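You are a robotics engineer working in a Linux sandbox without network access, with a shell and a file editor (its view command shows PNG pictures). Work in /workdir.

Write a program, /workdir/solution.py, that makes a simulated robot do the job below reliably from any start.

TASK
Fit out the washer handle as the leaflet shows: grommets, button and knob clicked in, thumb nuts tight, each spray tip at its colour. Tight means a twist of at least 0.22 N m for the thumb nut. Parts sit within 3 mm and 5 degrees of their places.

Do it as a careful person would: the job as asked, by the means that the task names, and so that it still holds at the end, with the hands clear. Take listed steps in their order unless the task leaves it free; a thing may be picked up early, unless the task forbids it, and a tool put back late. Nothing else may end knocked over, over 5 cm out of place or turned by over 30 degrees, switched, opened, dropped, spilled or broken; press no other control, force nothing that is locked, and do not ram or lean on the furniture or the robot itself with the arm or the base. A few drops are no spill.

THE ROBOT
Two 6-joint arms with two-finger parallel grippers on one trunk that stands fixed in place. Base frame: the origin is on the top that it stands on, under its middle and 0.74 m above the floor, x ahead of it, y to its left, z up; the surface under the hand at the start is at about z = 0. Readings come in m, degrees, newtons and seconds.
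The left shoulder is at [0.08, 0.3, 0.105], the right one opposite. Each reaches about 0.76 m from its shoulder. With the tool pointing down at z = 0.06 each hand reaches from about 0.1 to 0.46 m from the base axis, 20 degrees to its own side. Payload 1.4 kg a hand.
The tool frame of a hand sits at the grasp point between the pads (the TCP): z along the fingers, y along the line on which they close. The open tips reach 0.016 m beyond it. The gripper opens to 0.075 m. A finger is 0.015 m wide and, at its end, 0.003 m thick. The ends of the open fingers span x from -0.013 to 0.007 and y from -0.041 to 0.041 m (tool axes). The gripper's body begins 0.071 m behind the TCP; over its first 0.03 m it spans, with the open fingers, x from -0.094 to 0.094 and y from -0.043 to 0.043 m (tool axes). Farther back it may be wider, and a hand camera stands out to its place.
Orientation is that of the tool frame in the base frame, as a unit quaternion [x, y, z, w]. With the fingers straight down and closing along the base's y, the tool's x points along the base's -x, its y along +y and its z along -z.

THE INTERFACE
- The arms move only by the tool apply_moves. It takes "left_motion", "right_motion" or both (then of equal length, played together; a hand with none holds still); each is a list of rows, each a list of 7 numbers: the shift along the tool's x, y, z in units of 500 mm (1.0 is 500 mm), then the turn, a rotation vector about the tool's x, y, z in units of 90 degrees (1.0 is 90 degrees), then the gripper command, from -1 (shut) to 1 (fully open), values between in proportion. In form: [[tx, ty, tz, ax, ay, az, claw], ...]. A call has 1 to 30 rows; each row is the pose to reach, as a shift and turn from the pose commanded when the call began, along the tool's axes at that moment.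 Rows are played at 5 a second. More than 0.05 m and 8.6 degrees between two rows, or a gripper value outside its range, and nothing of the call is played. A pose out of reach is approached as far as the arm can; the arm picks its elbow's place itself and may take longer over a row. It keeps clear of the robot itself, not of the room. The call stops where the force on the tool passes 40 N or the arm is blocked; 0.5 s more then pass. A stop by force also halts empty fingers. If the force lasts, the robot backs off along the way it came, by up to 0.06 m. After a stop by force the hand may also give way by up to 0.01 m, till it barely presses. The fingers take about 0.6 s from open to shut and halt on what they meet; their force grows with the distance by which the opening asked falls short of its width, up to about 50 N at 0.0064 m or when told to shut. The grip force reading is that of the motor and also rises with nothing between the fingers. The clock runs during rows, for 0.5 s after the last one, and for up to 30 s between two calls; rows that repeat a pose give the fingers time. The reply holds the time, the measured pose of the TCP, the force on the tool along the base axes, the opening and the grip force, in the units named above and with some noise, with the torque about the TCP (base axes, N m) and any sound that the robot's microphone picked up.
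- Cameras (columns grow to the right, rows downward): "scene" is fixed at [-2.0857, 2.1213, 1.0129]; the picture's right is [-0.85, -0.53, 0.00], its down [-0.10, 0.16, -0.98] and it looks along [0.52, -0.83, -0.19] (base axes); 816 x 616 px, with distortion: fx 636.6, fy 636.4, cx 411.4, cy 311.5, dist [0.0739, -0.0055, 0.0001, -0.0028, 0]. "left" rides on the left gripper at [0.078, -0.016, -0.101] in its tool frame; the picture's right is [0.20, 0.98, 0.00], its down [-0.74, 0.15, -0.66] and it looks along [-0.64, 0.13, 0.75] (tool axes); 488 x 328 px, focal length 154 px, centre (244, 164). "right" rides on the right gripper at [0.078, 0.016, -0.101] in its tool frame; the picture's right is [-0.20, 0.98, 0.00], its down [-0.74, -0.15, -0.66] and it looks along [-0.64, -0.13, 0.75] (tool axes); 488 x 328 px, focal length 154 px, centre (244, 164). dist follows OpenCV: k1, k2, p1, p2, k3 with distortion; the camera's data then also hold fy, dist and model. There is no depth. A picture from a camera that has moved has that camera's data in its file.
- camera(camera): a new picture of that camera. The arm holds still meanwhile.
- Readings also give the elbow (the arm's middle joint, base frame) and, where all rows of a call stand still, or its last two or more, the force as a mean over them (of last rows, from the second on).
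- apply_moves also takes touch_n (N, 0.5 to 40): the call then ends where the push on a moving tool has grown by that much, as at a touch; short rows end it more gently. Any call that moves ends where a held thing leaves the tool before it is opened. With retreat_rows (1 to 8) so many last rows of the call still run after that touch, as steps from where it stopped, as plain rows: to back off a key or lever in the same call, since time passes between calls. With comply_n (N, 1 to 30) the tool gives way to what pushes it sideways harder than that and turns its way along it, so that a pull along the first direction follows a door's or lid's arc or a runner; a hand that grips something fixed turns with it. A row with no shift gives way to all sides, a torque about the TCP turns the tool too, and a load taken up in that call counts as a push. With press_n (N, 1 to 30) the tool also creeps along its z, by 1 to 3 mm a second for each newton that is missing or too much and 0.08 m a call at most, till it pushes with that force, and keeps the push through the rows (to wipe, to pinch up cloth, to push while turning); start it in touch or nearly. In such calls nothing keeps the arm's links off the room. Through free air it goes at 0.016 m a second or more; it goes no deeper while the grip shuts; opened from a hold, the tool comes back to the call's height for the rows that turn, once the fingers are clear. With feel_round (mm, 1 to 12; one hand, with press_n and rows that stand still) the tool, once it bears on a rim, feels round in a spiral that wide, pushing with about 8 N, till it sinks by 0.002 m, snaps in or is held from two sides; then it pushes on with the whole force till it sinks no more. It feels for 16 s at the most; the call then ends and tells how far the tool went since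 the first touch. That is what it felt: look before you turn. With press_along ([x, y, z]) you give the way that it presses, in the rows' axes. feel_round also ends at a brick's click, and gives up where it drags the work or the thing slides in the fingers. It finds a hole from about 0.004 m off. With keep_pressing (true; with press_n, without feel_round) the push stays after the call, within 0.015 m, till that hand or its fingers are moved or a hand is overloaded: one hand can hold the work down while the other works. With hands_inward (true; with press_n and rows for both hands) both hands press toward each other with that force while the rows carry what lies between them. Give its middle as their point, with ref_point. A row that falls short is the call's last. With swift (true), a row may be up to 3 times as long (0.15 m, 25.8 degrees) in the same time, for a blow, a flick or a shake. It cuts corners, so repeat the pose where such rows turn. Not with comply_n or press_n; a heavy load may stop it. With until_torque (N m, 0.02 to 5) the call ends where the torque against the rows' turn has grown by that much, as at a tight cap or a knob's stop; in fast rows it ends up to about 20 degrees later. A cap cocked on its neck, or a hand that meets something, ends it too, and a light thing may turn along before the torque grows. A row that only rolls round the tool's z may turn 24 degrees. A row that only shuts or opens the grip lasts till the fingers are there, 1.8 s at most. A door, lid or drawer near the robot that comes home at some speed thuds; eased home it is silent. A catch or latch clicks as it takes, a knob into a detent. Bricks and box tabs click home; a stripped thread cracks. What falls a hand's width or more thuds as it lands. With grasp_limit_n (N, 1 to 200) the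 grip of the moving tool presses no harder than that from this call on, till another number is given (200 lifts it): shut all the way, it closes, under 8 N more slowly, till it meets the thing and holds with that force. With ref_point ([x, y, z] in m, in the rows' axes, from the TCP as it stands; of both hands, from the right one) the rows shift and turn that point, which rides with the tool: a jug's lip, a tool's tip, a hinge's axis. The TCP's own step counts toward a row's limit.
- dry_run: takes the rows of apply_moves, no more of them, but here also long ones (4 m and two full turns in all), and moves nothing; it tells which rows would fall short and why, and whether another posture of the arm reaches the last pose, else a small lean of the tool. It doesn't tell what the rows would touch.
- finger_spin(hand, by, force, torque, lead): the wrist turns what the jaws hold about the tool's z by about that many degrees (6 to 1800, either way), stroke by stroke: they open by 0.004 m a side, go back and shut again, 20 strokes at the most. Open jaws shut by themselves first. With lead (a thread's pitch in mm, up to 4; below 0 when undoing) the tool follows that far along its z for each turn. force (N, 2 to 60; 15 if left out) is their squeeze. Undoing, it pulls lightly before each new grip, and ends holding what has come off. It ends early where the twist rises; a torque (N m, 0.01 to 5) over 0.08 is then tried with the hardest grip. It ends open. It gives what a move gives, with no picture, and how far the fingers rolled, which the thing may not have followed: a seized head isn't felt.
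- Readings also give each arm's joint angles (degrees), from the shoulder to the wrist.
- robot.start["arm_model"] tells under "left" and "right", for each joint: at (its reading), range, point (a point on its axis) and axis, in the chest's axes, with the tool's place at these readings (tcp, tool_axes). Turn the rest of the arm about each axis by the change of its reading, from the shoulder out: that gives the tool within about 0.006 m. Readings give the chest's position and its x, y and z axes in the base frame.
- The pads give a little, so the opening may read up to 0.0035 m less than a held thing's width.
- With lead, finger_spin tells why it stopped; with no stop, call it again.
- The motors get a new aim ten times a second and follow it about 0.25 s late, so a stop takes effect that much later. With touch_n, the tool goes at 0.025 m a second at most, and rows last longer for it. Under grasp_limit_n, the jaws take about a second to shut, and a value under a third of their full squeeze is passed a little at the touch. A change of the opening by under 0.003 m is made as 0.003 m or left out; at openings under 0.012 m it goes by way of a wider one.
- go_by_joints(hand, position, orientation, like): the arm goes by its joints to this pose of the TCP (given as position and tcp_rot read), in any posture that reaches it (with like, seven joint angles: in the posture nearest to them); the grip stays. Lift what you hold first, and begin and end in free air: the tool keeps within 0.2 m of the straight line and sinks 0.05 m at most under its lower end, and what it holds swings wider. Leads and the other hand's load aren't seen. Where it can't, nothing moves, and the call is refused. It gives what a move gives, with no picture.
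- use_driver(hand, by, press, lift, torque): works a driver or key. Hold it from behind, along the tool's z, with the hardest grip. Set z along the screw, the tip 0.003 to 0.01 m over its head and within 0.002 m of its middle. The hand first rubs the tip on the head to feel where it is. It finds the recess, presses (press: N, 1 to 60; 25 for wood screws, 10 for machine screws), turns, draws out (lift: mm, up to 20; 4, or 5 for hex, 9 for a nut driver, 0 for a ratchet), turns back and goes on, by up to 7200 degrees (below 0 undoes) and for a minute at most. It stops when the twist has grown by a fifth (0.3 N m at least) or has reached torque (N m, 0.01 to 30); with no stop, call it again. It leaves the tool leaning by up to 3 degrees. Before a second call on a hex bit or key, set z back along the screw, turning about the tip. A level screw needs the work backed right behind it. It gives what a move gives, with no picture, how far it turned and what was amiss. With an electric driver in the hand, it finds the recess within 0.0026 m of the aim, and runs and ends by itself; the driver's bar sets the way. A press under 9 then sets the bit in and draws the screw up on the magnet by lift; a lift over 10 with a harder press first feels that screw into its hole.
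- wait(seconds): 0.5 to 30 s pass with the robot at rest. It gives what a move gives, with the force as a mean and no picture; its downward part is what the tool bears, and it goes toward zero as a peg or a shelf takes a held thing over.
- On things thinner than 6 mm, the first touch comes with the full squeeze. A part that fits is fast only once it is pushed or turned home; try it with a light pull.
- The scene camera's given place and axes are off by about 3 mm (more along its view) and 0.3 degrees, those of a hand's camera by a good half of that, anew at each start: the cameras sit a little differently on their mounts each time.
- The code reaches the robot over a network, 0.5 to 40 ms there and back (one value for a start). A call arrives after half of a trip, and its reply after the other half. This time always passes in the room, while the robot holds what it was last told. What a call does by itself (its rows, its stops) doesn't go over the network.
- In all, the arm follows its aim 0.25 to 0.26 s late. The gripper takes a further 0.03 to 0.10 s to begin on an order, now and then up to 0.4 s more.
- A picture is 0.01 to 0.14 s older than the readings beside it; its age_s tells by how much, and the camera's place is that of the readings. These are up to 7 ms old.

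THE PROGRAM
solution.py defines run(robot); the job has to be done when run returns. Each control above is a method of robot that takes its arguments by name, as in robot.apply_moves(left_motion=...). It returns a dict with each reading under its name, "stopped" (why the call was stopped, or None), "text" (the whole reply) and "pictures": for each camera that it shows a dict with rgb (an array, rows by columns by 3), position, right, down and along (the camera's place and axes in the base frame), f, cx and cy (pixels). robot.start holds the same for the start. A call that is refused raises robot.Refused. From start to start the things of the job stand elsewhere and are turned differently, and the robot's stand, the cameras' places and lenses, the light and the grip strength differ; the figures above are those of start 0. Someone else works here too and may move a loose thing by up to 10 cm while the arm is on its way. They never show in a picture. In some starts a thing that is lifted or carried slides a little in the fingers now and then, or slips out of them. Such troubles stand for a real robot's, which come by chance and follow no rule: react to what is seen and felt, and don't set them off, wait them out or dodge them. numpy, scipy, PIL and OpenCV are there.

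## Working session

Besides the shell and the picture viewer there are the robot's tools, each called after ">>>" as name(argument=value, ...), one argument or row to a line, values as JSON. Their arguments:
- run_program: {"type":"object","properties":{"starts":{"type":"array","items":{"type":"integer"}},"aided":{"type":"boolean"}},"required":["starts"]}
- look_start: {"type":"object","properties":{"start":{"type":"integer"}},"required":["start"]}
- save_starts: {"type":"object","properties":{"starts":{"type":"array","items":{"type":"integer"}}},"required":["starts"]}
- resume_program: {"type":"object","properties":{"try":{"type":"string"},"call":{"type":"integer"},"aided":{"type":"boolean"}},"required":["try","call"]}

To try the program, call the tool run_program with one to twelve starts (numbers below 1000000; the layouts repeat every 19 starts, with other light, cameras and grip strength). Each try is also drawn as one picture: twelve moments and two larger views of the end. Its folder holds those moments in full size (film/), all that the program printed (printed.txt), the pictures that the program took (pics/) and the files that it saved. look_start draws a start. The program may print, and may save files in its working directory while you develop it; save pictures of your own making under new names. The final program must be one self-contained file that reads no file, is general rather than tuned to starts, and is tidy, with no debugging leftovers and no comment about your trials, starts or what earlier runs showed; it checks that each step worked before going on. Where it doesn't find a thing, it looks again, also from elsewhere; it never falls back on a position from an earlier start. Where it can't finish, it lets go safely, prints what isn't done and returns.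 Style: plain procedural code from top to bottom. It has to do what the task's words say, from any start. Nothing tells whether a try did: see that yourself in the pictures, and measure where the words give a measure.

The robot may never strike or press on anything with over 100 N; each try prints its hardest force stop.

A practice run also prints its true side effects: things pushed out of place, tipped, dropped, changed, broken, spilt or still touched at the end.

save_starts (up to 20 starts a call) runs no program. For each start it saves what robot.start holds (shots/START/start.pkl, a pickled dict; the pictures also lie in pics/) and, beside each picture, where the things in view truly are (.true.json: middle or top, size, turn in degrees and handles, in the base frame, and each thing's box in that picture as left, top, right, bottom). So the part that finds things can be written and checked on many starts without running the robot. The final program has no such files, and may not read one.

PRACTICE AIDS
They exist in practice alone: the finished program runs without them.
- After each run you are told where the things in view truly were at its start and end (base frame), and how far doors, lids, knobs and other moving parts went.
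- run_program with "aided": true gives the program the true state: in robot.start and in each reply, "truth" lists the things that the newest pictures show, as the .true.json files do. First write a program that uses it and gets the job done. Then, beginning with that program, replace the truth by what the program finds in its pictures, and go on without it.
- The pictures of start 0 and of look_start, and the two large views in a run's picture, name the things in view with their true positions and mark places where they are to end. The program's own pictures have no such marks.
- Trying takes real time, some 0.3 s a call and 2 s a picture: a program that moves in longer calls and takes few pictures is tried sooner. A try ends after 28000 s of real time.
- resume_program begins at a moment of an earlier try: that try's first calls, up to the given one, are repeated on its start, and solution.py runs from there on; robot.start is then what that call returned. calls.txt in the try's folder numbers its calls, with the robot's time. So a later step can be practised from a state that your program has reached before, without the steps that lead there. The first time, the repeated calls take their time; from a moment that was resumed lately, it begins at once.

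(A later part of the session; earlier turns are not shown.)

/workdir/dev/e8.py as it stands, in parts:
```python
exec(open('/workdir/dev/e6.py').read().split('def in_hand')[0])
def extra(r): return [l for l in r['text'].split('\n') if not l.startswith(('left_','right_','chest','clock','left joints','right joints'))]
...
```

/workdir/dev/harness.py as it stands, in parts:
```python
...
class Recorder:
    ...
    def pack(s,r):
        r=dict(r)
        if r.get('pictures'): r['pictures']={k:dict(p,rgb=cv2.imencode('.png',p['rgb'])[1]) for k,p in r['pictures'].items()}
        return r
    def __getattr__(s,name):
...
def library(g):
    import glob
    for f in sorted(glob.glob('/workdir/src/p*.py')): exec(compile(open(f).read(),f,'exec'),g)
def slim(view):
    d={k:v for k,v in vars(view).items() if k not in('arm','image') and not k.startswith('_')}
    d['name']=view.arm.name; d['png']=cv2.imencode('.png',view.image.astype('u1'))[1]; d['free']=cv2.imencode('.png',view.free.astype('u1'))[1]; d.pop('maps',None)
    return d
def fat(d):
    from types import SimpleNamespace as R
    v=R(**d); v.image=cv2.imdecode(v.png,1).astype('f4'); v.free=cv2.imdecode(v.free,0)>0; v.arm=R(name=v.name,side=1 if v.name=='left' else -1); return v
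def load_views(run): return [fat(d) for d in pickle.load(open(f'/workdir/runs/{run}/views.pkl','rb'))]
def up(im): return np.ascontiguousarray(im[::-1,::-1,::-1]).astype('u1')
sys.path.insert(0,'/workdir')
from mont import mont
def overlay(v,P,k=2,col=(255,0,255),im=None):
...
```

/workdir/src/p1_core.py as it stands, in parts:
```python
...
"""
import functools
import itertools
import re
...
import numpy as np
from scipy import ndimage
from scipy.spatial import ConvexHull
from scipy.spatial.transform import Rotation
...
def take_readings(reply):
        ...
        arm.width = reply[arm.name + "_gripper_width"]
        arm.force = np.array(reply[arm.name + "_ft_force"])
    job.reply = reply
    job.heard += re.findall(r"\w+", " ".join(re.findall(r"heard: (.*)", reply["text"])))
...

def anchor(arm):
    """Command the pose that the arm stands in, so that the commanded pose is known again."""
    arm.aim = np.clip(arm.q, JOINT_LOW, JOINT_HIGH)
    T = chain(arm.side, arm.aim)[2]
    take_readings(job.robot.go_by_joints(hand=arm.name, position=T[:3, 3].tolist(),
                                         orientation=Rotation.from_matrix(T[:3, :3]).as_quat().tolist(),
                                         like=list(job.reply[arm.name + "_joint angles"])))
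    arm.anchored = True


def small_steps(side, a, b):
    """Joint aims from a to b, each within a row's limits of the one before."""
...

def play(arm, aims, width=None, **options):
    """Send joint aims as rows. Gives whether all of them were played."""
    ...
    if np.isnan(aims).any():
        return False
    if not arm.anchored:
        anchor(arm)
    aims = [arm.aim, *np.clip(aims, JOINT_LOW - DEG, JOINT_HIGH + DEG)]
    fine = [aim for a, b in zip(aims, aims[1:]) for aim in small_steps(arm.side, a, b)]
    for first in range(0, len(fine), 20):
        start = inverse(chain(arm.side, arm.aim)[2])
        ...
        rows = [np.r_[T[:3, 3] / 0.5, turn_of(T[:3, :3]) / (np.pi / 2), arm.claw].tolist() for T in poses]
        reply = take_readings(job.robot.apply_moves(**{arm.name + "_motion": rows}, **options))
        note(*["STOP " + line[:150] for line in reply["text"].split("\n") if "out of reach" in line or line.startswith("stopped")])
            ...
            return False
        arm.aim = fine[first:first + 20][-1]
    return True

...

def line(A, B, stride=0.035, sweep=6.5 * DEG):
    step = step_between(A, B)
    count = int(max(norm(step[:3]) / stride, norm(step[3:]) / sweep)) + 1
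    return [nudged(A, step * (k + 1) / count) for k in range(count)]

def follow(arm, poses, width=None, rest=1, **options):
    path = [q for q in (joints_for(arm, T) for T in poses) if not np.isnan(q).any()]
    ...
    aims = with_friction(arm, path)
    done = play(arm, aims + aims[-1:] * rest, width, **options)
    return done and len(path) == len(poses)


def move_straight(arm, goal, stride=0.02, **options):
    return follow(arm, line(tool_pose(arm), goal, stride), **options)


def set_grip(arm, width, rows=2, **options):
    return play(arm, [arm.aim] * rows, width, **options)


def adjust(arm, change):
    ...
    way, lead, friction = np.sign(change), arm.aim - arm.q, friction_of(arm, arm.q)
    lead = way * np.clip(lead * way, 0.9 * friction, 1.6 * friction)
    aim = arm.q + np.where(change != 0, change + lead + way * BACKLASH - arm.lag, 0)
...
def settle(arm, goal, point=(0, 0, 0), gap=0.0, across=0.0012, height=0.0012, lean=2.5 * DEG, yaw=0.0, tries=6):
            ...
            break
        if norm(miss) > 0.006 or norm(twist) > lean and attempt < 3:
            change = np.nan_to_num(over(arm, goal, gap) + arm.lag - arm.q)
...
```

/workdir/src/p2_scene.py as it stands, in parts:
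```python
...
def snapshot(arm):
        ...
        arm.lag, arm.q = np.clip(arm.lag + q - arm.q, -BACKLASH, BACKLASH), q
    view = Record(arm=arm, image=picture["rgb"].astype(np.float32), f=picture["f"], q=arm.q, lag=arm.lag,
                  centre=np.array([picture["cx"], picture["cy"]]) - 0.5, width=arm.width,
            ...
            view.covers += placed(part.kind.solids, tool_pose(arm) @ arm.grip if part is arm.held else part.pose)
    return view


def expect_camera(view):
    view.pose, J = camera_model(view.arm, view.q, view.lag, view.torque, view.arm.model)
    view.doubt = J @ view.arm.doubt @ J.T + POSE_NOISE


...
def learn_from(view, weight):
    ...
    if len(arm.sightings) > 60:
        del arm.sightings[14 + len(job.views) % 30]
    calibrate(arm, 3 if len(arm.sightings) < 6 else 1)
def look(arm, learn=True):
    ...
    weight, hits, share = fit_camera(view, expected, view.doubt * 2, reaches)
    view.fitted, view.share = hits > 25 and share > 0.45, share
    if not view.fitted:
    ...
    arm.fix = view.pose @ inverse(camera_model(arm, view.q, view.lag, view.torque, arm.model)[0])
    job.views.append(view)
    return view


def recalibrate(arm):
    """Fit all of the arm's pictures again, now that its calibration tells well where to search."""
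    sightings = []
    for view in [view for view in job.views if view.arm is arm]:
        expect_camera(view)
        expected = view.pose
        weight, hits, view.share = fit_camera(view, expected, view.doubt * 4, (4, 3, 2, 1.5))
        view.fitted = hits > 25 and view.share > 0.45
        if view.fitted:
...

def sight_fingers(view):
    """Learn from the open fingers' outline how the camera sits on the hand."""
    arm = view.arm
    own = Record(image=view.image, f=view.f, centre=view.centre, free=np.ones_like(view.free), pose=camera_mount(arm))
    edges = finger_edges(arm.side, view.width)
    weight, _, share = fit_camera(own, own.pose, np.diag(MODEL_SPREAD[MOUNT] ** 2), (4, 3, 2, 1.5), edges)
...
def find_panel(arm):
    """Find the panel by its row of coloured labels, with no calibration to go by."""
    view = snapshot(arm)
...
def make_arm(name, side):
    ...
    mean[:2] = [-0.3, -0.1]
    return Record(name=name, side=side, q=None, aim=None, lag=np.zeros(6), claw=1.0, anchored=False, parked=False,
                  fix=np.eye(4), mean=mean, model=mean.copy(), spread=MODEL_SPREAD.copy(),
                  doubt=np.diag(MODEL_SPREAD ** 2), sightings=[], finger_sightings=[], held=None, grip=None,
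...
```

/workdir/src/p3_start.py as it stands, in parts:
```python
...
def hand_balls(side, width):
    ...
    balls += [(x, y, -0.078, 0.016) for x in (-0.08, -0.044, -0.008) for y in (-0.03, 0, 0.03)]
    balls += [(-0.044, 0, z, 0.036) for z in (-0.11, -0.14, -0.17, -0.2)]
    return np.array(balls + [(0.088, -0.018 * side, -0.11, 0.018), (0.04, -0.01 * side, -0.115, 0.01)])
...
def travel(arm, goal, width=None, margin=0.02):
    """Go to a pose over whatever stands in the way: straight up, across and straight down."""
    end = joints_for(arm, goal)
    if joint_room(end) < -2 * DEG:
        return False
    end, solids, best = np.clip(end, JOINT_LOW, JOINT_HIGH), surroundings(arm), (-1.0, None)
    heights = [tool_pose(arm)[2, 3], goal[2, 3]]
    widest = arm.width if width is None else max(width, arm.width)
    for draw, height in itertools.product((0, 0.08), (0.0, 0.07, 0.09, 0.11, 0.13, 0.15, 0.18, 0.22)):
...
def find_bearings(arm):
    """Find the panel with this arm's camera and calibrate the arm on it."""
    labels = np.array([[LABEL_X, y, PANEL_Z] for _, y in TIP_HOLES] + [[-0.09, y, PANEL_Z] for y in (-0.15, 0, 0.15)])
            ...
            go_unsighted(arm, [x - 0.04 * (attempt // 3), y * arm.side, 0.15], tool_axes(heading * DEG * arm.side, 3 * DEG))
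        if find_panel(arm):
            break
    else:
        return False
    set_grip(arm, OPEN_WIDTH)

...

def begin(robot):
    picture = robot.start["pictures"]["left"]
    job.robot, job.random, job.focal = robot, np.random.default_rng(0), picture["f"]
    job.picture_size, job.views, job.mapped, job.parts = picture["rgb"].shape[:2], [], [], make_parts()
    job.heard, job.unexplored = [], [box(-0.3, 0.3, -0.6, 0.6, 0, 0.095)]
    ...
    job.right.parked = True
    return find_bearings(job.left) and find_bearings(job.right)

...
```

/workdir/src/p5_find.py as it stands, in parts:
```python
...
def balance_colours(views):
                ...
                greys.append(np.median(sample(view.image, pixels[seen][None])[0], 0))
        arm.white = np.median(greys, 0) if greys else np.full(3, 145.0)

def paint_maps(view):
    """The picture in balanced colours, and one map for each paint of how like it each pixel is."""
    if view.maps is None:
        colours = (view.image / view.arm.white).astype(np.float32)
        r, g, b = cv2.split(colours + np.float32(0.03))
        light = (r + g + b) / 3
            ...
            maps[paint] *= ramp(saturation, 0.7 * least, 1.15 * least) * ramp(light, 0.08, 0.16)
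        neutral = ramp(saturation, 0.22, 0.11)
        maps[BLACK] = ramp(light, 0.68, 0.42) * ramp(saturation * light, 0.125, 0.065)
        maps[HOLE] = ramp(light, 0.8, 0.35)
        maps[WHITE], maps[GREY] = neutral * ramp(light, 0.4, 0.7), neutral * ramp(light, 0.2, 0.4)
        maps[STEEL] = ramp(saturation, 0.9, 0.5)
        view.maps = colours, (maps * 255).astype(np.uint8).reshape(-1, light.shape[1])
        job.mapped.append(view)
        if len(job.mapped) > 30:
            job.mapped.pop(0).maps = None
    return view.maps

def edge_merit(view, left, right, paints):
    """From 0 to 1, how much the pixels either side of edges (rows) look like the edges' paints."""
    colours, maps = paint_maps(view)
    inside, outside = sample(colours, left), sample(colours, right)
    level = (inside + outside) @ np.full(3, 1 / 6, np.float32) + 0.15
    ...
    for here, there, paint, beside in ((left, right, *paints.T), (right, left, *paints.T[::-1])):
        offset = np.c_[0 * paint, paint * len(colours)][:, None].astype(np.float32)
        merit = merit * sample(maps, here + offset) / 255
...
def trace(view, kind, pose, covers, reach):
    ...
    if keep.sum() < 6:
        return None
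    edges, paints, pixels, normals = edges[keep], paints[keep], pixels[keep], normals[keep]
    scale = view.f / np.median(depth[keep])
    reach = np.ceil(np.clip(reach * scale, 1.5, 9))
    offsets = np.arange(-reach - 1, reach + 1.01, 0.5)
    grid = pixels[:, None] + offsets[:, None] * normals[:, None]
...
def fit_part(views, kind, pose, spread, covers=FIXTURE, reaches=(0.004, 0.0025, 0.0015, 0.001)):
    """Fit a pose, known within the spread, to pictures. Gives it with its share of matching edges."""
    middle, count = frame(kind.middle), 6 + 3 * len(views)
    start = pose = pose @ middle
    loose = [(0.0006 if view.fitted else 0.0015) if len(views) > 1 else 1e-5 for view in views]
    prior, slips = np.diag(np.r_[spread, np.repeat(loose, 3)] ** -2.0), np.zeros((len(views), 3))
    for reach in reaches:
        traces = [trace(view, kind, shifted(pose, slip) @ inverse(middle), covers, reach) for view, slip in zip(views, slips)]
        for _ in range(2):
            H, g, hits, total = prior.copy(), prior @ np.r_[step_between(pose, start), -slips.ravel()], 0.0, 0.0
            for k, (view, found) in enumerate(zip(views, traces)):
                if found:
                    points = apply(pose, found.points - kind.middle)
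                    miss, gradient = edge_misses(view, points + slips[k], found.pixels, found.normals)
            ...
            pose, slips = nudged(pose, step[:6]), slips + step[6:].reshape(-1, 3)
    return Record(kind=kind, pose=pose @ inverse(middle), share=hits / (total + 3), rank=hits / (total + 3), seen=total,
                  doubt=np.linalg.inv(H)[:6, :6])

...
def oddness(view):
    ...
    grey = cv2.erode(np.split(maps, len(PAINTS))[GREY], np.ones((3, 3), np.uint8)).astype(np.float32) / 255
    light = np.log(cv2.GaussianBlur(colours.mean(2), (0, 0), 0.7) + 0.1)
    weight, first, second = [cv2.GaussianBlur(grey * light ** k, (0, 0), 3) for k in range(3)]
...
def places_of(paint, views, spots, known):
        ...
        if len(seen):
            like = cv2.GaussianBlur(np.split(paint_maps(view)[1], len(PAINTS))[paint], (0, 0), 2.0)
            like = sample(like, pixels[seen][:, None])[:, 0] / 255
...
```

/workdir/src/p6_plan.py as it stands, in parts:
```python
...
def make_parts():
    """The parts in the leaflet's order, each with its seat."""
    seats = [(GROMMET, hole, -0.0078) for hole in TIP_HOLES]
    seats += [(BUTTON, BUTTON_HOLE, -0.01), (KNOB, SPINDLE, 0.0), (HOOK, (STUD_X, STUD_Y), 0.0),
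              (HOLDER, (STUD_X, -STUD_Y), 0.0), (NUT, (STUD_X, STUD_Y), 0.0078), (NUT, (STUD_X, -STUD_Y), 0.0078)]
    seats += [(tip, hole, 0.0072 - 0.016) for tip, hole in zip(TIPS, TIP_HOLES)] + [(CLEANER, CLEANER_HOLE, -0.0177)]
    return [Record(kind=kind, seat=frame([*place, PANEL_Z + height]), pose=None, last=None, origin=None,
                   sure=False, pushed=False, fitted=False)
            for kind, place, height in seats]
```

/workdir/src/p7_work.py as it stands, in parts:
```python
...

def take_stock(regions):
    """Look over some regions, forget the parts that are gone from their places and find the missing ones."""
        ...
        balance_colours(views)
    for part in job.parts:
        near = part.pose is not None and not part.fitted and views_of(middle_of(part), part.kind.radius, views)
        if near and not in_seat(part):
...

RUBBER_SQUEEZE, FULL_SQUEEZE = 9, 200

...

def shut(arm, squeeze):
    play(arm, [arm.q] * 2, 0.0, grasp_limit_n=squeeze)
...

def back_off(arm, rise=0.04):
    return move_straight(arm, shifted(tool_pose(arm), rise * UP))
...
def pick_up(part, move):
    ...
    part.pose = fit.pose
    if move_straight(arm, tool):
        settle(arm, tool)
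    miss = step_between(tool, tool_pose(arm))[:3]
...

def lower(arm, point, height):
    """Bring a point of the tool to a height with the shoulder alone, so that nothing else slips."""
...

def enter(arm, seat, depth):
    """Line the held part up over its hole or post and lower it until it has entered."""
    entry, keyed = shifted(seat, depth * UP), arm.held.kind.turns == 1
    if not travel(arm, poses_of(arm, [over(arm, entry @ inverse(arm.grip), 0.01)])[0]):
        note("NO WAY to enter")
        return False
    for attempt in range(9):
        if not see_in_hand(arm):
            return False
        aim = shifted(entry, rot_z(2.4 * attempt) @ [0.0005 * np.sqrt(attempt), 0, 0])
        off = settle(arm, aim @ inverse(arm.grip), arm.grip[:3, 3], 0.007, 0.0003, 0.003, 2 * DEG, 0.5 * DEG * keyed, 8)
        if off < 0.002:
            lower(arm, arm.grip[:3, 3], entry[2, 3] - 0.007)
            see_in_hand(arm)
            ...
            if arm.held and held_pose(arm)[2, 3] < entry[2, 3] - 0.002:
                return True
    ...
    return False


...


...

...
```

```bash
cd /workdir; cp -r src /tmp/src_ctx4; python - <<'E'
import re
def sub(f,a,b,n=1):
    s=open(f).read(); assert s.count(a)>=1,(f,a); assert n==0 or s.count(a)==n,(f,a,s.count(a)); open(f,'w').write(s.replace(a,b))
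f='src/p1_core.py'
sub(f,'from scipy import ndimage\n','from scipy.linalg import block_diag\n')
sub(f,'''    arm.aim = np.clip(arm.q, JOINT_LOW, JOINT_HIGH)
    T = chain(arm.side, arm.aim)[2]
    take_readings(job.robot.go_by_joints(hand=arm.name, position=T[:3, 3].tolist(),
                                         orientation=Rotation.from_matrix(T[:3, :3]).as_quat().tolist(),
                                         like=list(job.reply[arm.name + "_joint angles"])))
    arm.anchored = True
''','''    aim = np.clip(arm.q, JOINT_LOW, JOINT_HIGH)
    T = chain(arm.side, aim)[2]
    with contextlib.suppress(job.robot.Refused):
        take_readings(job.robot.go_by_joints(hand=arm.name, position=T[:3, 3].tolist(),
                                             orientation=Rotation.from_matrix(T[:3, :3]).as_quat().tolist(),
                                             like=list(job.reply[arm.name + "_joint angles"])))
        arm.aim = aim
    arm.anchored, arm.calls = True, 0
''')
sub(f,'import functools\n','import contextlib\nimport functools\n')
sub(f,'''        arm.aim = fine[first:first + 20][-1]
''','''        arm.aim, arm.calls = fine[first:first + 20][-1], arm.calls + 1
''')
sub(f,'def play(arm, aims, width=None, **options):','def play(arm, aims, width=None):')
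sub(f,'": rows}, **options))','": rows}))')
sub(f,'''def follow(arm, poses, width=None, rest=1, **options):''','''def follow(arm, poses):''')
sub(f,'''    done = play(arm, aims + aims[-1:] * rest, width, **options)
    return done and len(path) == len(poses)


def move_straight(arm, goal, stride=0.02, **options):
    return follow(arm, line(tool_pose(arm), goal, stride), **options)


def set_grip(arm, width, rows=2, **options):
    return play(arm, [arm.aim] * rows, width, **options)
''','''    return play(arm, aims + aims[-1:]) and len(path) == len(poses)


def move_straight(arm, goal, stride=0.02):
    return follow(arm, line(tool_pose(arm), goal, stride))


def approach(arm, goal):
    """Go straight to just over a pose, slowing down on the way."""
    goal = shifted(goal, 0.0015 * UP)
    way = step_between(goal, tool_pose(arm))
    return follow(arm, [nudged(goal, way * left) for left in (0.65, 0.38, 0.2, 0.08, 0)])


def set_grip(arm, width):
    return play(arm, [arm.aim] * 2, width)
''')
sub(f,'np.clip(lead * way, 0.9 * friction, 1.6 * friction)','np.clip(lead * way, 0.9 * friction, [1.7, 1.7, 1.7, 3, 3, 3] * friction)')
sub(f,'''def line(A, B, stride=0.035, sweep=6.5 * DEG):
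    step = step_between(A, B)
    count = int(max(norm(step[:3]) / stride, norm(step[3:]) / sweep)) + 1''','''def line(A, B, stride):
    step = step_between(A, B)
    count = int(max(norm(step[:3]) / stride, norm(step[3:]) / (6.5 * DEG))) + 1''')
sub(f,"norm(twist) > lean and attempt < 3:","norm(twist) > lean and attempt < 2:")
sub(f,"        arm.force = np.array(reply[arm.name + \"_ft_force\"])\n","")

f='src/p2_scene.py'
sub(f,'''    view = Record(arm=arm, image=picture["rgb"].astype(np.float32), f''','''    view = Record(arm=arm, image=picture["rgb"].astype(np.float32), f''')
sub(f,"del arm.sightings[14 + len(job.views) % 30]","del arm.sightings[job.random.integers(14, 44)]")
sub(f,'''    job.views.append(view)
    return view


def recalibrate(arm):
    """Fit all of the arm's pictures again, now that its calibration tells well where to search."""
    sightings = []
    for view in [view for view in job.views if view.arm is arm]:''','''    return view


def recalibrate(arm, views):
    """Fit the arm's first pictures again, now that its calibration tells well where to search."""
    sightings = []
    for view in views:''')
sub(f,'''"""Find the panel by its row of coloured labels, with no calibration to go by."""''','''"""Find the panel by its row of coloured labels, with no calibration to go by. Gives the view."""''')
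sub(f,'''        return False
    view.fitted, view.share = True, share
    job.views.append(view)
    learn_from(view, weight)
    calibrate(arm, 3)
    return True''','''        return None
    view.fitted = True
    learn_from(view, weight)
    calibrate(arm, 3)
    return view''')
sub(f,"view.fitted, view.share = hits > 25 and share > 0.45, share","view.fitted = hits > 25 and share > 0.45\n    note(*[\"UNFIT %d %.2f\" % (hits, share)] * (not view.fitted))")
sub(f,'''weight, hits, view.share = fit_camera(view, expected, view.doubt * 4, (4, 3, 2, 1.5))
        view.fitted = hits > 25 and view.share > 0.45''','''weight, hits, share = fit_camera(view, expected, view.doubt * 4, (4, 3, 2, 1.5))
        view.fitted = hits > 25 and share > 0.45''')
sub(f,"claw=1.0, anchored=False, parked=False,\n                  fix","claw=1.0, anchored=False, calls=0,\n                  parked=False, fix")

f='src/p3_start.py'
sub(f,'''    balls += [(-0.044, 0, z, 0.036)''','''    balls += [(x + 0.0042 * s, (0.0206 * s - y) * side, z, 0.003) for s in (-1, 1)
              for x, y, z in ((0.0943, 0.0193, -0.0865), (0.1097, 0.0224, -0.1045))]
    balls += [(-0.044, 0, z, 0.036)''')
sub(f,'''    end = joints_for(arm, goal)
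    if joint_room(end) < -2 * DEG:
        return False
''','''    end = joints_for(arm, goal)
    if joint_room(end) < -2 * DEG:
        return False
    if arm.calls > 50:
        anchor(arm)
''')
sub(f,'''"""Find the panel with this arm's camera and calibrate the arm on it."""''','''"""Find the panel with this arm's camera and calibrate the arm on it. Gives the views."""''')
sub(f,'''        if find_panel(arm):
            break
    else:
        return False
''','''        views = [find_panel(arm)]
        if views[0]:
            break
    else:
        return []
''')
sub(f,'''            sight_fingers(view)
    recalibrate(arm)
    return True
''','''            sight_fingers(view)
            views.append(view)
    recalibrate(arm, views)
    return views
''')
sub(f,'''    job.picture_size, job.views, job.mapped, job.parts = picture["rgb"].shape[:2], [], [], make_parts()''','''    job.picture_size, job.parts = picture["rgb"].shape[:2], make_parts()''')
sub(f,'''        anchor(arm)
        go_unsighted(arm, [0.24, 0.5''','''        arm.aim = arm.q
        go_unsighted(arm, [0.24, 0.5''')
sub(f,'''    return find_bearings(job.left) and find_bearings(job.right)''','''    left = find_bearings(job.left)
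    right = find_bearings(job.right) if left else []
    return left + right if right else []''')
sub(f,'def begin(robot):\n','def begin(robot):\n    """Clear the view and calibrate both arms. Gives their views, or none if the handle was not found."""\n')

f='src/p5_find.py'
sub(f,'''"""The picture in balanced colours, and one map for each paint of how like it each pixel is."""''','''"""One map for each paint of how like it each pixel is, stacked one under the other."""''')
sub(f,'''        colours = (view.image / view.arm.white).astype(np.float32)
        r, g, b = cv2.split(colours + np.float32(0.03))''','''        r, g, b = cv2.split(view.image / view.arm.white + np.float32(0.03))''')
sub(f,'''maps[WHITE], maps[GREY] = neutral * ramp(light, 0.4, 0.7), neutral * ramp(light, 0.2, 0.4)''','''maps[WHITE] = maps[GREY] = ramp(saturation, 0.22, 0.11) * ramp(light, 0.2, 0.4)''')
sub(f,"        neutral = ramp(saturation, 0.22, 0.11)\n","")
sub(f,'''        view.maps = colours, (maps * 255).astype(np.uint8).reshape(-1, light.shape[1])
        job.mapped.append(view)
        if len(job.mapped) > 30:
            job.mapped.pop(0).maps = None
''','''        view.maps = (maps * 255).astype(np.uint8).reshape(-1, light.shape[1])
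''')
sub(f,"arm.white = np.median(greys, 0) if greys else np.full(3, 145.0)","arm.white = np.float32(np.median(greys, 0) if greys else [145] * 3)")
sub(f,'''    colours, maps = paint_maps(view)
    inside, outside = sample(colours, left), sample(colours, right)''','''    maps = paint_maps(view)
    inside, outside = sample(view.image, left) / view.arm.white, sample(view.image, right) / view.arm.white''')
sub(f,"paint * len(colours)]","paint * len(view.image)]")
sub(f,'''    colours, maps = paint_maps(view)
    grey = cv2.erode(np.split(maps, len(PAINTS))[GREY]''','''    grey = cv2.erode(np.split(paint_maps(view), len(PAINTS))[GREY]''')
sub(f,"cv2.GaussianBlur(colours.mean(2), (0, 0), 0.7)","cv2.GaussianBlur((view.image / view.arm.white).mean(2), (0, 0), 0.7)")
sub(f,"np.split(paint_maps(view)[1], len(PAINTS))","np.split(paint_maps(view), len(PAINTS))")
sub(f,'''    """Fit a pose, known within the spread, to pictures. Gives it with its share of matching edges."""
    middle, count = frame(kind.middle), 6 + 3 * len(views)
    start = pose = pose @ middle
    loose = [(0.0006 if view.fitted else 0.0015) if len(views) > 1 else 1e-5 for view in views]
    prior, slips = np.diag(np.r_[spread, np.repeat(loose, 3)] ** -2.0), np.zeros((len(views), 3))
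''','''    """Fit a pose, known within the spread, to pictures. Gives it with its share of matching edges.

    Each picture may be a little out of place, most of all along its line of sight.
    """
    middle, count, doubts = frame(kind.middle), 6 + 3 * len(views), [np.diag(np.square(spread))]
    start = pose = pose @ middle
    for view in views:
        sight = (pose[:3, 3] - view.pose[:3, 3]) * 0.0004 / kind.radius
        loose = 1e-5 if len(views) == 1 else 0.0006 if view.fitted else 0.0015
        doubts.append(np.outer(sight, sight) + np.eye(3) * loose ** 2)
    prior, slips = np.linalg.inv(block_diag(*doubts)), np.zeros((len(views), 3))
''')
sub(f,''', seen=total,
                  doubt=np.linalg.inv(H)[:6, :6])''',''', seen=total)''')

f='src/p6_plan.py'
sub(f,'''[(GROMMET, hole, -0.0078) for hole in TIP_HOLES]''','''[(GROMMET, hole, -0.007) for hole in TIP_HOLES]''')
sub(f,"(KNOB, SPINDLE, 0.0)","(KNOB, SPINDLE, 0.001)")
sub(f,"(tip, hole, 0.0072 - 0.016)","(tip, hole, -0.008)")
sub(f,"sure=False, pushed=False, fitted=False)","sure=False, pushes=0, turned=0.0, fitted=False)")
E
grep -n "ndimage\|job.views\|job.mapped\|\.share\b" src/*.py | grep -v "fit.share\|fits\[" 
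```

```text
src/p7_work.py:21:    first = len(job.views) * (job.left.white is not None)
src/p7_work.py:25:    job.unexplored, views = [], job.views[first:]
```

```bash
cd /workdir; python - <<'E'
def sub(f,a,b,n=1):
    s=open(f).read(); assert s.count(a)==n,(f,a,s.count(a)); open(f,'w').write(s.replace(a,b))
def between(f,a,b,new):
    s=open(f).read(); i=s.index(a); j=s.index(b,i) if b else len(s); open(f,'w').write(s[:i]+new+s[j:])
f='src/p7_work.py'
between(f,'def take_stock','    for part in job.parts:\n        near','''def take_stock(regions, first_views=()):
    """Look over some regions, forget the parts that are gone from their places and find the missing ones."""
    job.unexplored = [box(*region, 0, 0.075) for region in regions]
    views = [*first_views] + [view for region in regions for view in survey(spots_in(region[:2], region[2:]))]
    job.unexplored = []
    if first_views:
        balance_colours(views)
''')
between(f,'RUBBER_SQUEEZE, FULL','def back_off','''# How far a part may be from where it is thought to be: when just gripped, when carried, and after a slip.
GRIPPED = np.r_[0.0015, 0.0015, 0.0004, [2.5 * DEG] * 3]
CARRIED = np.r_[0.0006, 0.0006, 0.0004, [1.5 * DEG] * 3]
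SLIPPED = np.r_[0.0006, 0.0006, 0.003, [4 * DEG] * 3]
# A grommet stays round only in a very light grip.
RUBBER_OPENING = 0.0248


def held_pose(arm):
    return tool_pose(arm) @ arm.grip


def see_in_hand(arm, learn=True):
    """Take a picture and measure how the held part sits between the pads. Gives whether it is there."""
    if arm.held is None:
        return False
    kind, view = arm.held.kind, look(arm, learn)
    tool, start, covers = tool_pose(arm), held_pose(arm), FIXTURE + others_of(arm.held)
    fits = [fit_part([view], kind, start, CARRIED, covers)]
    moved = norm(middle_of(fits[0]) - apply(start, kind.middle)) > 0.0012
    fits[0].rank += -0.04 if moved else 0.1
    for pitch, slide in itertools.product((0, -12, 12, -26, 26), (0, -0.004, 0.004)):
        if pitch == 0 and moved or max(fit.share for fit in fits) < 0.5:
            swing = frame([0, 0, 0.011], rot_y(pitch * DEG)) @ frame([0, 0, -0.011])
            fits.append(fit_part([view], kind, shifted(tool @ swing @ arm.grip, slide * UP), SLIPPED, covers))
            fits[-1].rank -= 0.002 * abs(pitch)
    fit = max(fits, key=lambda fit: fit.rank)
    note("hand %.2f" % fit.share, *[(middle_of(fit) - apply(start, kind.middle)) * 1e3, "%.0f" % (norm(step_between(start, fit.pose)[3:]) / DEG)] * int(fit is not fits[0] or norm(middle_of(fit) - apply(start, kind.middle)) > 0.0006), *["SLIP"] * (fit is not fits[0]), view=view, tag="hand", fit=(kind.name, fit.pose))
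    if fit.share > 0.3:
        arm.grip = inverse(tool) @ fit.pose
    return fit.share > 0.3


def shut(arm, opening=0.0):
    play(arm, [arm.q] * 2, opening)


''')
between(f,'    if move_straight(arm, tool):\n        settle','def lower','''    if approach(arm, tool):
        settle(arm, tool, tries=8)
    miss = step_between(tool, tool_pose(arm))[:3]
    there = norm(miss[:2]) < 0.004 and -0.0045 < miss[2] < 0.0025
    note("e", miss * 1e3)
    if there:
        shut(arm, RUBBER_OPENING if kind is GROMMET else 0.0)
        note("w%.1f" % (arm.width * 1e3))
    if not there or abs(arm.width - move.width) > 0.006:
        set_grip(arm, move.width + SPARE_WIDTH)
        back_off(arm)
        part.sure = False
        return False
    view = look(arm, False)
    grip = inverse(tool_pose(arm)) @ tool @ move.grip
    grip = shifted(grip, [0, (apply(move.grip, kind.centre) - apply(grip, kind.centre))[1], 0])
    fit = fit_part([view], kind, tool_pose(arm) @ grip, GRIPPED, FIXTURE + others_of(part))
    note("grip %.2f" % fit.share, (middle_of(fit) - apply(tool_pose(arm) @ grip, kind.middle)) * 1e3, view=view, tag="grip", fit=(kind.name, fit.pose))
    arm.grip = inverse(tool_pose(arm)) @ fit.pose if fit.share > 0.4 else grip
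    arm.held, part.origin, part.pose = part, part.pose, None
    back_off(arm, 0.035)
    if arm.held:
        arm.failures.pop()
    return arm.held is part


''')
between(f,'def enter','def set_down','''def enter(arm, seat, depth):
    """Line the held part up over its hole or post and lower it until it has entered."""
    kind, entry = arm.held.kind, shifted(seat, depth * UP)
    keyed = kind.turns == 1
    enough = 0.0025 if kind is GROMMET else 0.0033 if keyed or kind is NUT else 0.0048
    if not travel(arm, poses_of(arm, [over(arm, entry @ inverse(arm.grip), 0.01)])[0]):
        note("NO WAY to enter")
        return False
    misses = 0
    for _ in range(10):
        if not see_in_hand(arm):
            return False
        aim = shifted(entry, rot_z(2.4 * misses) @ [0.0005 * np.sqrt(max(misses - 1, 0)), 0, 0])
        off = settle(arm, aim @ inverse(arm.grip), arm.grip[:3, 3], 0.007, 0.0003, 0.003, 2 * DEG, 0.5 * DEG * keyed, 8)
        if off > 0.001:
            note("OFF %.1f" % (off * 1e3))
            continue
        lower(arm, arm.grip[:3, 3], entry[2, 3] - 2.3 * enough)
        see_in_hand(arm, False)
        rise, misses = held_pose(arm)[2, 3] - entry[2, 3], misses + 1
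        note("enter", (held_pose(arm)[:3, 3] - entry[:3, 3]) * 1e3, "t%.1f" % (tilt_of(held_pose(arm)) / DEG))
        if rise < -enough or not arm.held:
            return arm.held is not None
        if not keyed and rise < 0.007:
            # It rests on the rim, which tells how far from the camera it really is.
            sight = arm.grip[:3, 3] - camera_mount(arm)[:3, 3]
            arm.grip = shifted(arm.grip, -0.8 * rise * sight / (tool_pose(arm)[2, :3] @ sight))
        lower(arm, arm.grip[:3, 3], entry[2, 3] + 0.008)
    return False


''')
sub(f,'''    move_straight(arm, shifted(pose, 0.001 * UP) @ inverse(arm.grip), 0.008)
''','''    approach(arm, pose @ inverse(arm.grip))
''')
sub(f,'''            set_down(arm, [option for option in stopovers(arm.held, origin) if option.rest[2, 2] > -0.9] + back)
''','''            options = [option for option in stopovers(arm.held, origin) if option.rest[2, 2] > -0.9]
            for option in options:
                option.cost += 6 * (option.rest[2, 2] < 0.9)
            set_down(arm, options + back)
''')
sub(f,'"down", option.state,','"down", *option.state[:2] if option.state else "O", pose[:3, 3] * 1e3,')
sub(f,"NUT_TRAVEL, THREAD_PITCH, TIGHT_TWIST = 0.006, 0.001, 0.38","NUT_TRAVEL = 0.006")
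sub(f,"return 0.012 if kind is KNOB","return 0.011 if kind is KNOB")
between(f,'def see_in_seat','def snapped','''def see_in_seat(part, views):
    """Fit a part to pictures of its seat. Gives how far above the seat it is, or None if it isn't in it."""
    if not views:
        return None
    slack = 0.0007 if part.kind.turns == 1 else 0.00025
    spread, covers = np.r_[slack, slack, 0.003, 2 * DEG, 2 * DEG, 15 * DEG], FIXTURE + others_of(part)
    starts = [shifted(part.seat, rise * UP) for rise in np.arange(0, entry_depth(part) + 0.002, 0.004)]
    starts += [start @ frame([0, 0, 0], rot_z(30 * DEG)) for start in starts if part.kind is NUT]
    fit = max((fit_part(views, part.kind, start, spread, covers) for start in starts), key=lambda fit: fit.share)
    rise = fit.pose[2, 3] - part.seat[2, 3]
    note("seen%d %.2f" % (len(views), fit.share), (fit.pose[:3, 3] - part.seat[:3, 3]) * 1e3, "t%.0f" % (tilt_of(fit.pose) / DEG), view=views[0], tag="done", fit=(part.kind.name, fit.pose))
    if fit.share < 0.33 or rise < -0.003 or not in_seat(Record(kind=part.kind, pose=fit.pose, seat=part.seat)):
        return None
    part.pose = fit.pose
    return rise


def check_seat(part, views, limit=0.0018):
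    """As see_in_seat, but with a second look from elsewhere unless the part shows to be down to the limit."""
    rise = see_in_seat(part, views)
    if rise is None or rise > limit:
        rise = see_in_seat(part, close_views(apply(part.seat, part.kind.middle), part.kind.radius))
    return rise


''')
between(f,'def press','def insert','''def press(arm, tool, point, forces):
    """Push down harder and harder until something snaps home, then ease off."""
    for force in forces:
        if snapped() or not play(arm, [pushing(arm, tool, force, point)] * 2):
            break
        note("%d:%.1f" % (force, (tool_pose(arm)[2, 3] - tool[2, 3]) * 1e3))
        if force == forces[0]:
            tool = shifted(tool, np.clip(tool_pose(arm)[2, 3] - tool[2, 3], -0.003, 0.008) * UP)
    play(arm, [joints_for(arm, tool)] * 2)
    note(*job.heard)


''')
sub(f,'''forces = (4, 8, 12, 16, 20) if kind in (BUTTON, KNOB) else (4, 8) if kind in TIPS else (4,)''','''forces = (4, 9, 13, 17) if kind is KNOB else (4, 8) if kind in TIPS else (2,) if kind is GROMMET else (4,)''')
sub(f,"(5, 9, 13, 17, 22, 27, 32) if part.kind in CLICKING else (4, 8, 12))","(5, 11, 16, 20, 24, 28)[:5 + part.pushes] if part.kind in CLICKING else (4, 8, 12))")
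sub(f,'''    if snapped():
        arm.failures.pop()
''','''    part.pushes += 1
    if snapped():
        arm.failures.pop()
''')
sub(f,"NUT_OPENING = 0.046\n","NUT_OPENING, THREAD_PITCH, FREE_TURNS, TIGHT_TWIST = 0.046, 0.001, 5.1, 0.38\n")
between(f,'def stroke',None,'''def stroke(arm, part, heading, length, rise, twists):
    """Turn the held nut clockwise, in smaller steps as it nears its seat and once it bites.

    Gives by how much the twist has grown over that of the free nut, or None if the arm was stopped.
    """
    angle, free, grown = 0.0, np.median(twists) if len(twists) > 5 else 0.0, [0.0, 0.0]
    stride = length if part.turned + length < FREE_TURNS * 2 * np.pi else 20 * DEG
    while angle < length - 1e-6 and min(grown[-2:]) < TIGHT_TWIST:
        step = min(stride if grown[-1] < 0.14 else 4 * DEG, length - angle)
        angles = np.linspace(angle, angle + step, 2 + int(step / (7.6 * DEG)))[1:]
        part.turned += step
        if not follow(arm, [turning_tool(part, heading - a, rise) for a in angles]):
            return None
        twists.append(twist_of(arm))
        angle, grown = angle + step, grown + [twists[-1] - free]
    note("%.2f" % grown[-1])
    return min(grown[-2:])


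def tighten(part):
    """Run a nut down its stud, stroke by stroke. Gives whether it came tight."""
    cost, arm, heading, length = plan_strokes(part)
    rise, twist, twists = max(NUT_TRAVEL - THREAD_PITCH * part.turned / (2 * np.pi), 0), None, []
    note("strokes", arm.name, "%.1f %.0f %.0f" % (cost, heading / DEG, length / DEG))
    start = turning_tool(part, heading, rise)
    if np.isfinite(cost) and use(arm) and travel(arm, shifted(start, 0.03 * UP), NUT_OPENING):
        look(arm)
        approach(arm, start)
        for count in range(int(9 * 2 * np.pi / length)):
            if settle(arm, turning_tool(part, heading, rise), across=0.003, height=0.003) > 0.005:
                break
            shut(arm)
            twist = stroke(arm, part, heading, length, rise, twists) if arm.width > 0.026 else None
            shut(arm, NUT_OPENING)
            if twist is None or twist >= TIGHT_TWIST:
                break
            if count % 4 == 3:
                look(arm)
            rise = max(rise - THREAD_PITCH * length / (2 * np.pi), 0)
            if not follow(arm, [turning_tool(part, heading - a, rise) for a in np.arange(length, -1e-6, -7.5 * DEG)[1:]]):
                break
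        back_off(arm)
        note("free %.2f" % np.median(twists or [0]))
    if twist is None or twist < TIGHT_TWIST:
        arm.failures.append(turning_tool(part, heading - length / 2, 0.0))
        return False
    return True
''')
s=open(f).read()
s=s.replace('def shut(arm, opening=0.0):\n    play(arm, [arm.q] * 2, opening)','def jaws(arm, opening):\n    """Set the jaws with the arm relaxed, so that it neither drags the part nor jumps when it lets go."""\n    play(arm, [arm.q] * 2, opening)').replace('shut(arm)','jaws(arm, 0.0)').replace('shut(arm, ','jaws(arm, ')
open(f,'w').write(s)

f='src/p8_run.py'
between(f,'def glance','def loose_like','''def glance(part, slant=0.0):
    """A picture of a part that has just been worked on, if the hand's camera sees it at a slant from where it is."""
    views = views_of(middle_of(part), part.kind.radius, [look(arm) for arm in job.arms if not arm.parked])
    return [view for view in views if norm(unit(view.pose[:3, 3] - middle_of(part))[:2]) > slant]


def fasten(part):
    """Check a part that has been put in its seat, and push or turn it home if it needs that."""
    kind = part.kind
    if kind not in CLICKING or not snapped():
        if kind is NUT or kind in CLICKING and part.pushes < 2:
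            rise = check_seat(part, glance(part), 0.009 if kind is NUT else 0.004)
        else:
            rise = check_seat(part, glance(part, 0.22))
        if rise is None:
            examine(part)
        elif kind is NUT:
            part.fitted = tighten(part)
        elif (part.pushes >= 2 and rise < 0.001) if kind in CLICKING else rise < 0.0022:
            part.fitted = True
        elif kind.turns != 1:
            push_home(part)
    if part.fitted or kind in CLICKING and snapped():
        part.pose, part.fitted = part.seat, True


''')
sub(f,"        part.pushed = False\n","        part.pushes, part.turned = 0, 0.0\n")
sub(f,"if part.fitted or any(arm.held for arm in job.arms) or not find_again(part):","if part.fitted or out_of_time() or any(arm.held for arm in job.arms) or not find_again(part):")
sub(f,"in_seat(part) and stuck < 3:","in_seat(part) and stuck < (1 if part.kind.turns == 1 else 4):")
sub(f,"def bring_home","def out_of_time():\n    return job.reply[\"clock\"] > 6000\n\n\ndef bring_home")
sub(f,'''    if not begin(robot):
''','''    views = begin(robot)
    if not views:
''')
sub(f,"    take_stock(BESIDE_HANDLE)\n","    take_stock(BESIDE_HANDLE, views)\n    views.clear()\n")
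E
cat > dev/aid.py <<'E'
_snapshot=snapshot
LIGHT=[]
def snapshot(arm):
    v=_snapshot(arm); v.light=dict(k=len(LIGHT),name=arm.name,call=len(job.robot.log)-1,f=v.f,centre=v.centre,width=v.width,q=v.q); LIGHT.append(v.light); return v
_look=look
def look(arm,learn=True):
    v=_look(arm,learn); v.light.update(pose=v.pose,fitted=v.fitted,white=arm.white,tool=tool_pose(arm),mount=camera_mount(arm),parts=[(p.kind.name,p.pose) for p in job.parts]); return v
def truth_raw(name):
    for t in job.robot.truths[::-1]:
        o=[x for x in t if x['name']==name]
        if o: return o
    return []
def to_work(p,h=None):
    h=h or truth_raw('washer handle')[0]
    return rot_z(-(h['yaw']+90)*DEG)@(np.array(p)-[h['centre'][0],h['centre'][1],0])+[0.024,0,0]
PART_NAMES=('spray tip','hose hook','gun holder','tip cleaner','grommet','thumb nut','stop button','soap knob')
LINE=[]
def note(*a,view=None,end=False,**k):
    if not hasattr(job,'robot'): return
    if view is not None and k.get('fit'): view.light.setdefault('fits',[]).append((k['tag'],*k['fit']))
    LINE.extend(('['+' '.join('%.1f'%x for x in v)+']') if isinstance(v,np.ndarray) else str(v) for v in a)
    if end and LINE: open('notes.txt','a').write('#%d v%d '%(len(job.robot.log),len(LIGHT))+' '.join(LINE)+'\n'); LINE.clear()
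E
python - <<'E'
s=open('/workdir/dev/harness.py').read()
s=s.replace("""        if r.get('pictures'): r['pictures']={k:dict(p,rgb=cv2.imencode('.png',p['rgb'])[1]) for k,p in r['pictures'].items()}
        return r""","""        if r.get('pictures'): r['pictures']={k:dict(p,rgb=None) for k,p in r['pictures'].items()}
        r['text']='\\n'.join(l for l in r.get('text','').split('\\n') if not l.startswith(('left','right','chest','truth','clock')))[:600]
        return r""")
s+='''
import glob
def pics(run):
    F=glob.glob(f'/workdir/runs/{run}/pics/*t.png')
    return sorted(F,key=lambda f:(int(os.path.basename(f).split('_')[0]),f))[2:]
def light_views(run):
    from types import SimpleNamespace as R
    V=[R(**d) for d in pickle.load(open(f'/workdir/runs/{run}/light_views.pkl','rb'))]
    for v,f in zip(V,pics(run)): v.file=f; v.maps=None
    return V
def loaded(v):
    v.image=cv2.imread(v.file)[...,::-1].astype('f4'); return v
'''
open('/workdir/dev/harness.py','w').write(s)
E
cat > exp.sh <<'E'
#!/bin/bash
# exp.sh dev/eN.py [CAP]: make solution.py run an experiment with a frozen copy of the library
rm -rf /workdir/frozen; mkdir /workdir/frozen; cat /workdir/src/p*.py > /workdir/frozen/lib.py
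cat > /workdir/solution.py <<F
import sys; sys.path.insert(0,'/workdir/dev')
from harness import *
import resource
CAP=${2:-2000}
exec(compile(open('/workdir/frozen/lib.py').read(),'lib.py','exec'))
exec(compile(open('/workdir/dev/aid.py').read(),'aid.py','exec'))
exec(compile(open('/workdir/$1').read(),'$1','exec'))
def run(robot):
    r=Recorder(robot); t0=time.time()
    try: experiment(r)
    except Exception as e: print('CRASH',repr(e),[(os.path.basename(f.filename),f.lineno,f.name) for f in traceback.extract_tb(e.__traceback__)[1:]])
    finally:
        r.dump(); pickle.dump(LIGHT,open('light_views.pkl','wb')); print('cpu',round(time.process_time()-r.cpu),'wall',round(time.time()-t0),'MB',resource.getrusage(0).ru_maxrss>>10)
F
E
cat > dev/full.py <<'E'
_run=run
def out_of_time(): return job.reply['clock']>CAP
def experiment(robot):
    try: _run(robot)
    finally: note(end=True)
    T=[]
    for L in robot.truths[::-1][:14]:
        for t in L:
            if t['name'] in PART_NAMES and not any(o['name']==t['name'] and norm(np.array(o['centre'])-t['centre'])<0.008 for o in T): T.append(dict(t,at=to_work(t['centre'])))
    bad=[]
    for p in job.parts if T else []:
        want=apply(p.seat,p.kind.middle); c=[t for t in T if t['name'] in p.kind.name]
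        t=min(c,key=lambda t:norm(t['at']-want)) if c else None
        if t is None or norm(t['at']-want)>0.03: bad.append(p.kind.name+' unseen')
        elif norm((t['at']-want)[:2])>0.003 or abs((t['at']-want)[2])>0.002 or t['tilt']>3: bad.append('%s %s t%d'%(p.kind.name,((t['at']-want)*1e3).round(),t['tilt']))
    N=open('notes.txt').read()
    print('VERDICT',bad,{k:N.count(k) for k in ('pick ','enter ','NOT ENT','NO WAY','NO PLAN','STOP','OFF','SLIP','UNFIT','stock','examine','thud','pop') if N.count(k)})
E
cat > dev/show.py <<'E'
from harness import *; library(globals())
KINDS={k.name:k for k in TIPS+[CLEANER,GROMMET,NUT,BUTTON,KNOB,HOOK,HOLDER]}
def tiles(run,lo,hi,tags=None,n=170):
    ims=[];L=[]
    for v in light_views(run)[lo:hi+1]:
        for tag,name,T in getattr(v,'fits',[]):
            if tags and tag not in tags and name not in tags: continue
            loaded(v); k=KINDS[name]; c=apply(T,k.middle)
            p,d=project(v,c); r=max(int((k.radius*1.25+0.012)*v.f/d),12); x,y=np.rint(p).astype(int); s=n/(2*r)
            M=np.array([[-s,0,n/2+s*x],[0,-s,n/2+s*y]],float); im=cv2.warpAffine(v.image,M,(n,n),flags=cv2.INTER_CUBIC); im=(255*(np.clip(im[...,::-1],0,255)/255)**0.65).astype('u1').copy()
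            e,_=outline(v,k,T,FIXTURE); P=project(v,apply(T,e[::2,:3]))[0]@M[:,:2].T+M[:,2]; dots(im,(P-0.5).round().astype(int)); ims.append(im); L.append(f'{run.split("start")[1]}:{v.k} {tag}'); v.image=None
    return ims,L
if __name__=='__main__':
    ims=[];L=[]
    for a in sys.argv[1:]:
        run,r,*tags=a.split(':'); a,b=tiles(run,*map(int,r.split('-')),tags); ims+=a; L+=b
    mont(ims[:54],'/tmp/m.png',9,labels=L)
E
pip list 2>/dev/null | grep -i "flake\|lint"; cat src/p*.py > /tmp/all.py; python -m py_compile /tmp/all.py; cat dev/tp.py
```

```text
from harness import *; library(globals())
def note(*a,**k): pass
def world(run):
    V=load_views(run); h=V[-1].handle[0] if V[-1].handle else V[0].handle[0]
    job.left,job.right=job.arms=make_arm('left',1),make_arm('right',-1); job.unexplored=[]; job.mapped=[]
    for a in job.arms:
        a.model[:2]=-np.array(h['centre'][:2])+[0.024,0]; a.width=0.075
    for v in V: v.arm=job.arms[v.name=='right']; v.maps=None
    V=[v for v in V if v.tag!='close']; balance_colours(V); job.parts=make_parts()
    find_parts(V,BESIDE_HANDLE)
if __name__=='__main__':
  for run in [r for r in RUNS if len(sys.argv)<2 or r.split('start')[1] in sys.argv[1:]]:
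    t0=time.time(); world(run); out=[]; t1=time.time(); T=pickle.load(open(f'/workdir/runs/{run}/truth.pkl','rb'))
    for p in job.parts:
        if p.pose is None: out.append('MISSING '+p.kind.name); continue
        t=min([t for t in T if t['name'] in p.kind.name] or [dict(at=np.zeros(3),tilt=0)],key=lambda t:norm(t['at']-middle_of(p))); e=(middle_of(p)-t['at'])*1000; tl=tilt_of(p.pose)/DEG
        if norm(e)>5.5 or abs(tl-t['tilt'])>6: out.append(f"ERR {p.kind.name} e{e.round()} tilt {tl:.0f}/{t['tilt']}")
    for p in job.parts:
        if not loose_like(p): continue
        m=choose_move(p); tl=tilt_of(p.pose)/DEG
        if m is None: out.append(f'{p.kind.name[:5]}{middle_of(p)[:2].round(2)} t{tl:.0f} NONE')
        elif m.stopovers or m.cost>5 or tl>8: out.append(f"{p.kind.name[:5]} t{tl:.0f} {m.arm.name[0]} {m.cost:.1f}"+(f" ->{m.stopovers[0].state[0]} t{tilt_of(m.stopovers[0].rest)/DEG:.0f}" if m.stopovers else ''))
        if p.kind is NUT:
            c,a,h,l=plan_strokes(p)
            if c>4: out.append(f'str {a.name[0]} {c:.1f} {l/DEG:.0f}')
        p.pose=p.seat; p.fitted=True
    print(run,job.left.model[:2].round(2),round(t1-t0),round(time.time()-t1),'s',out,flush=True)
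```

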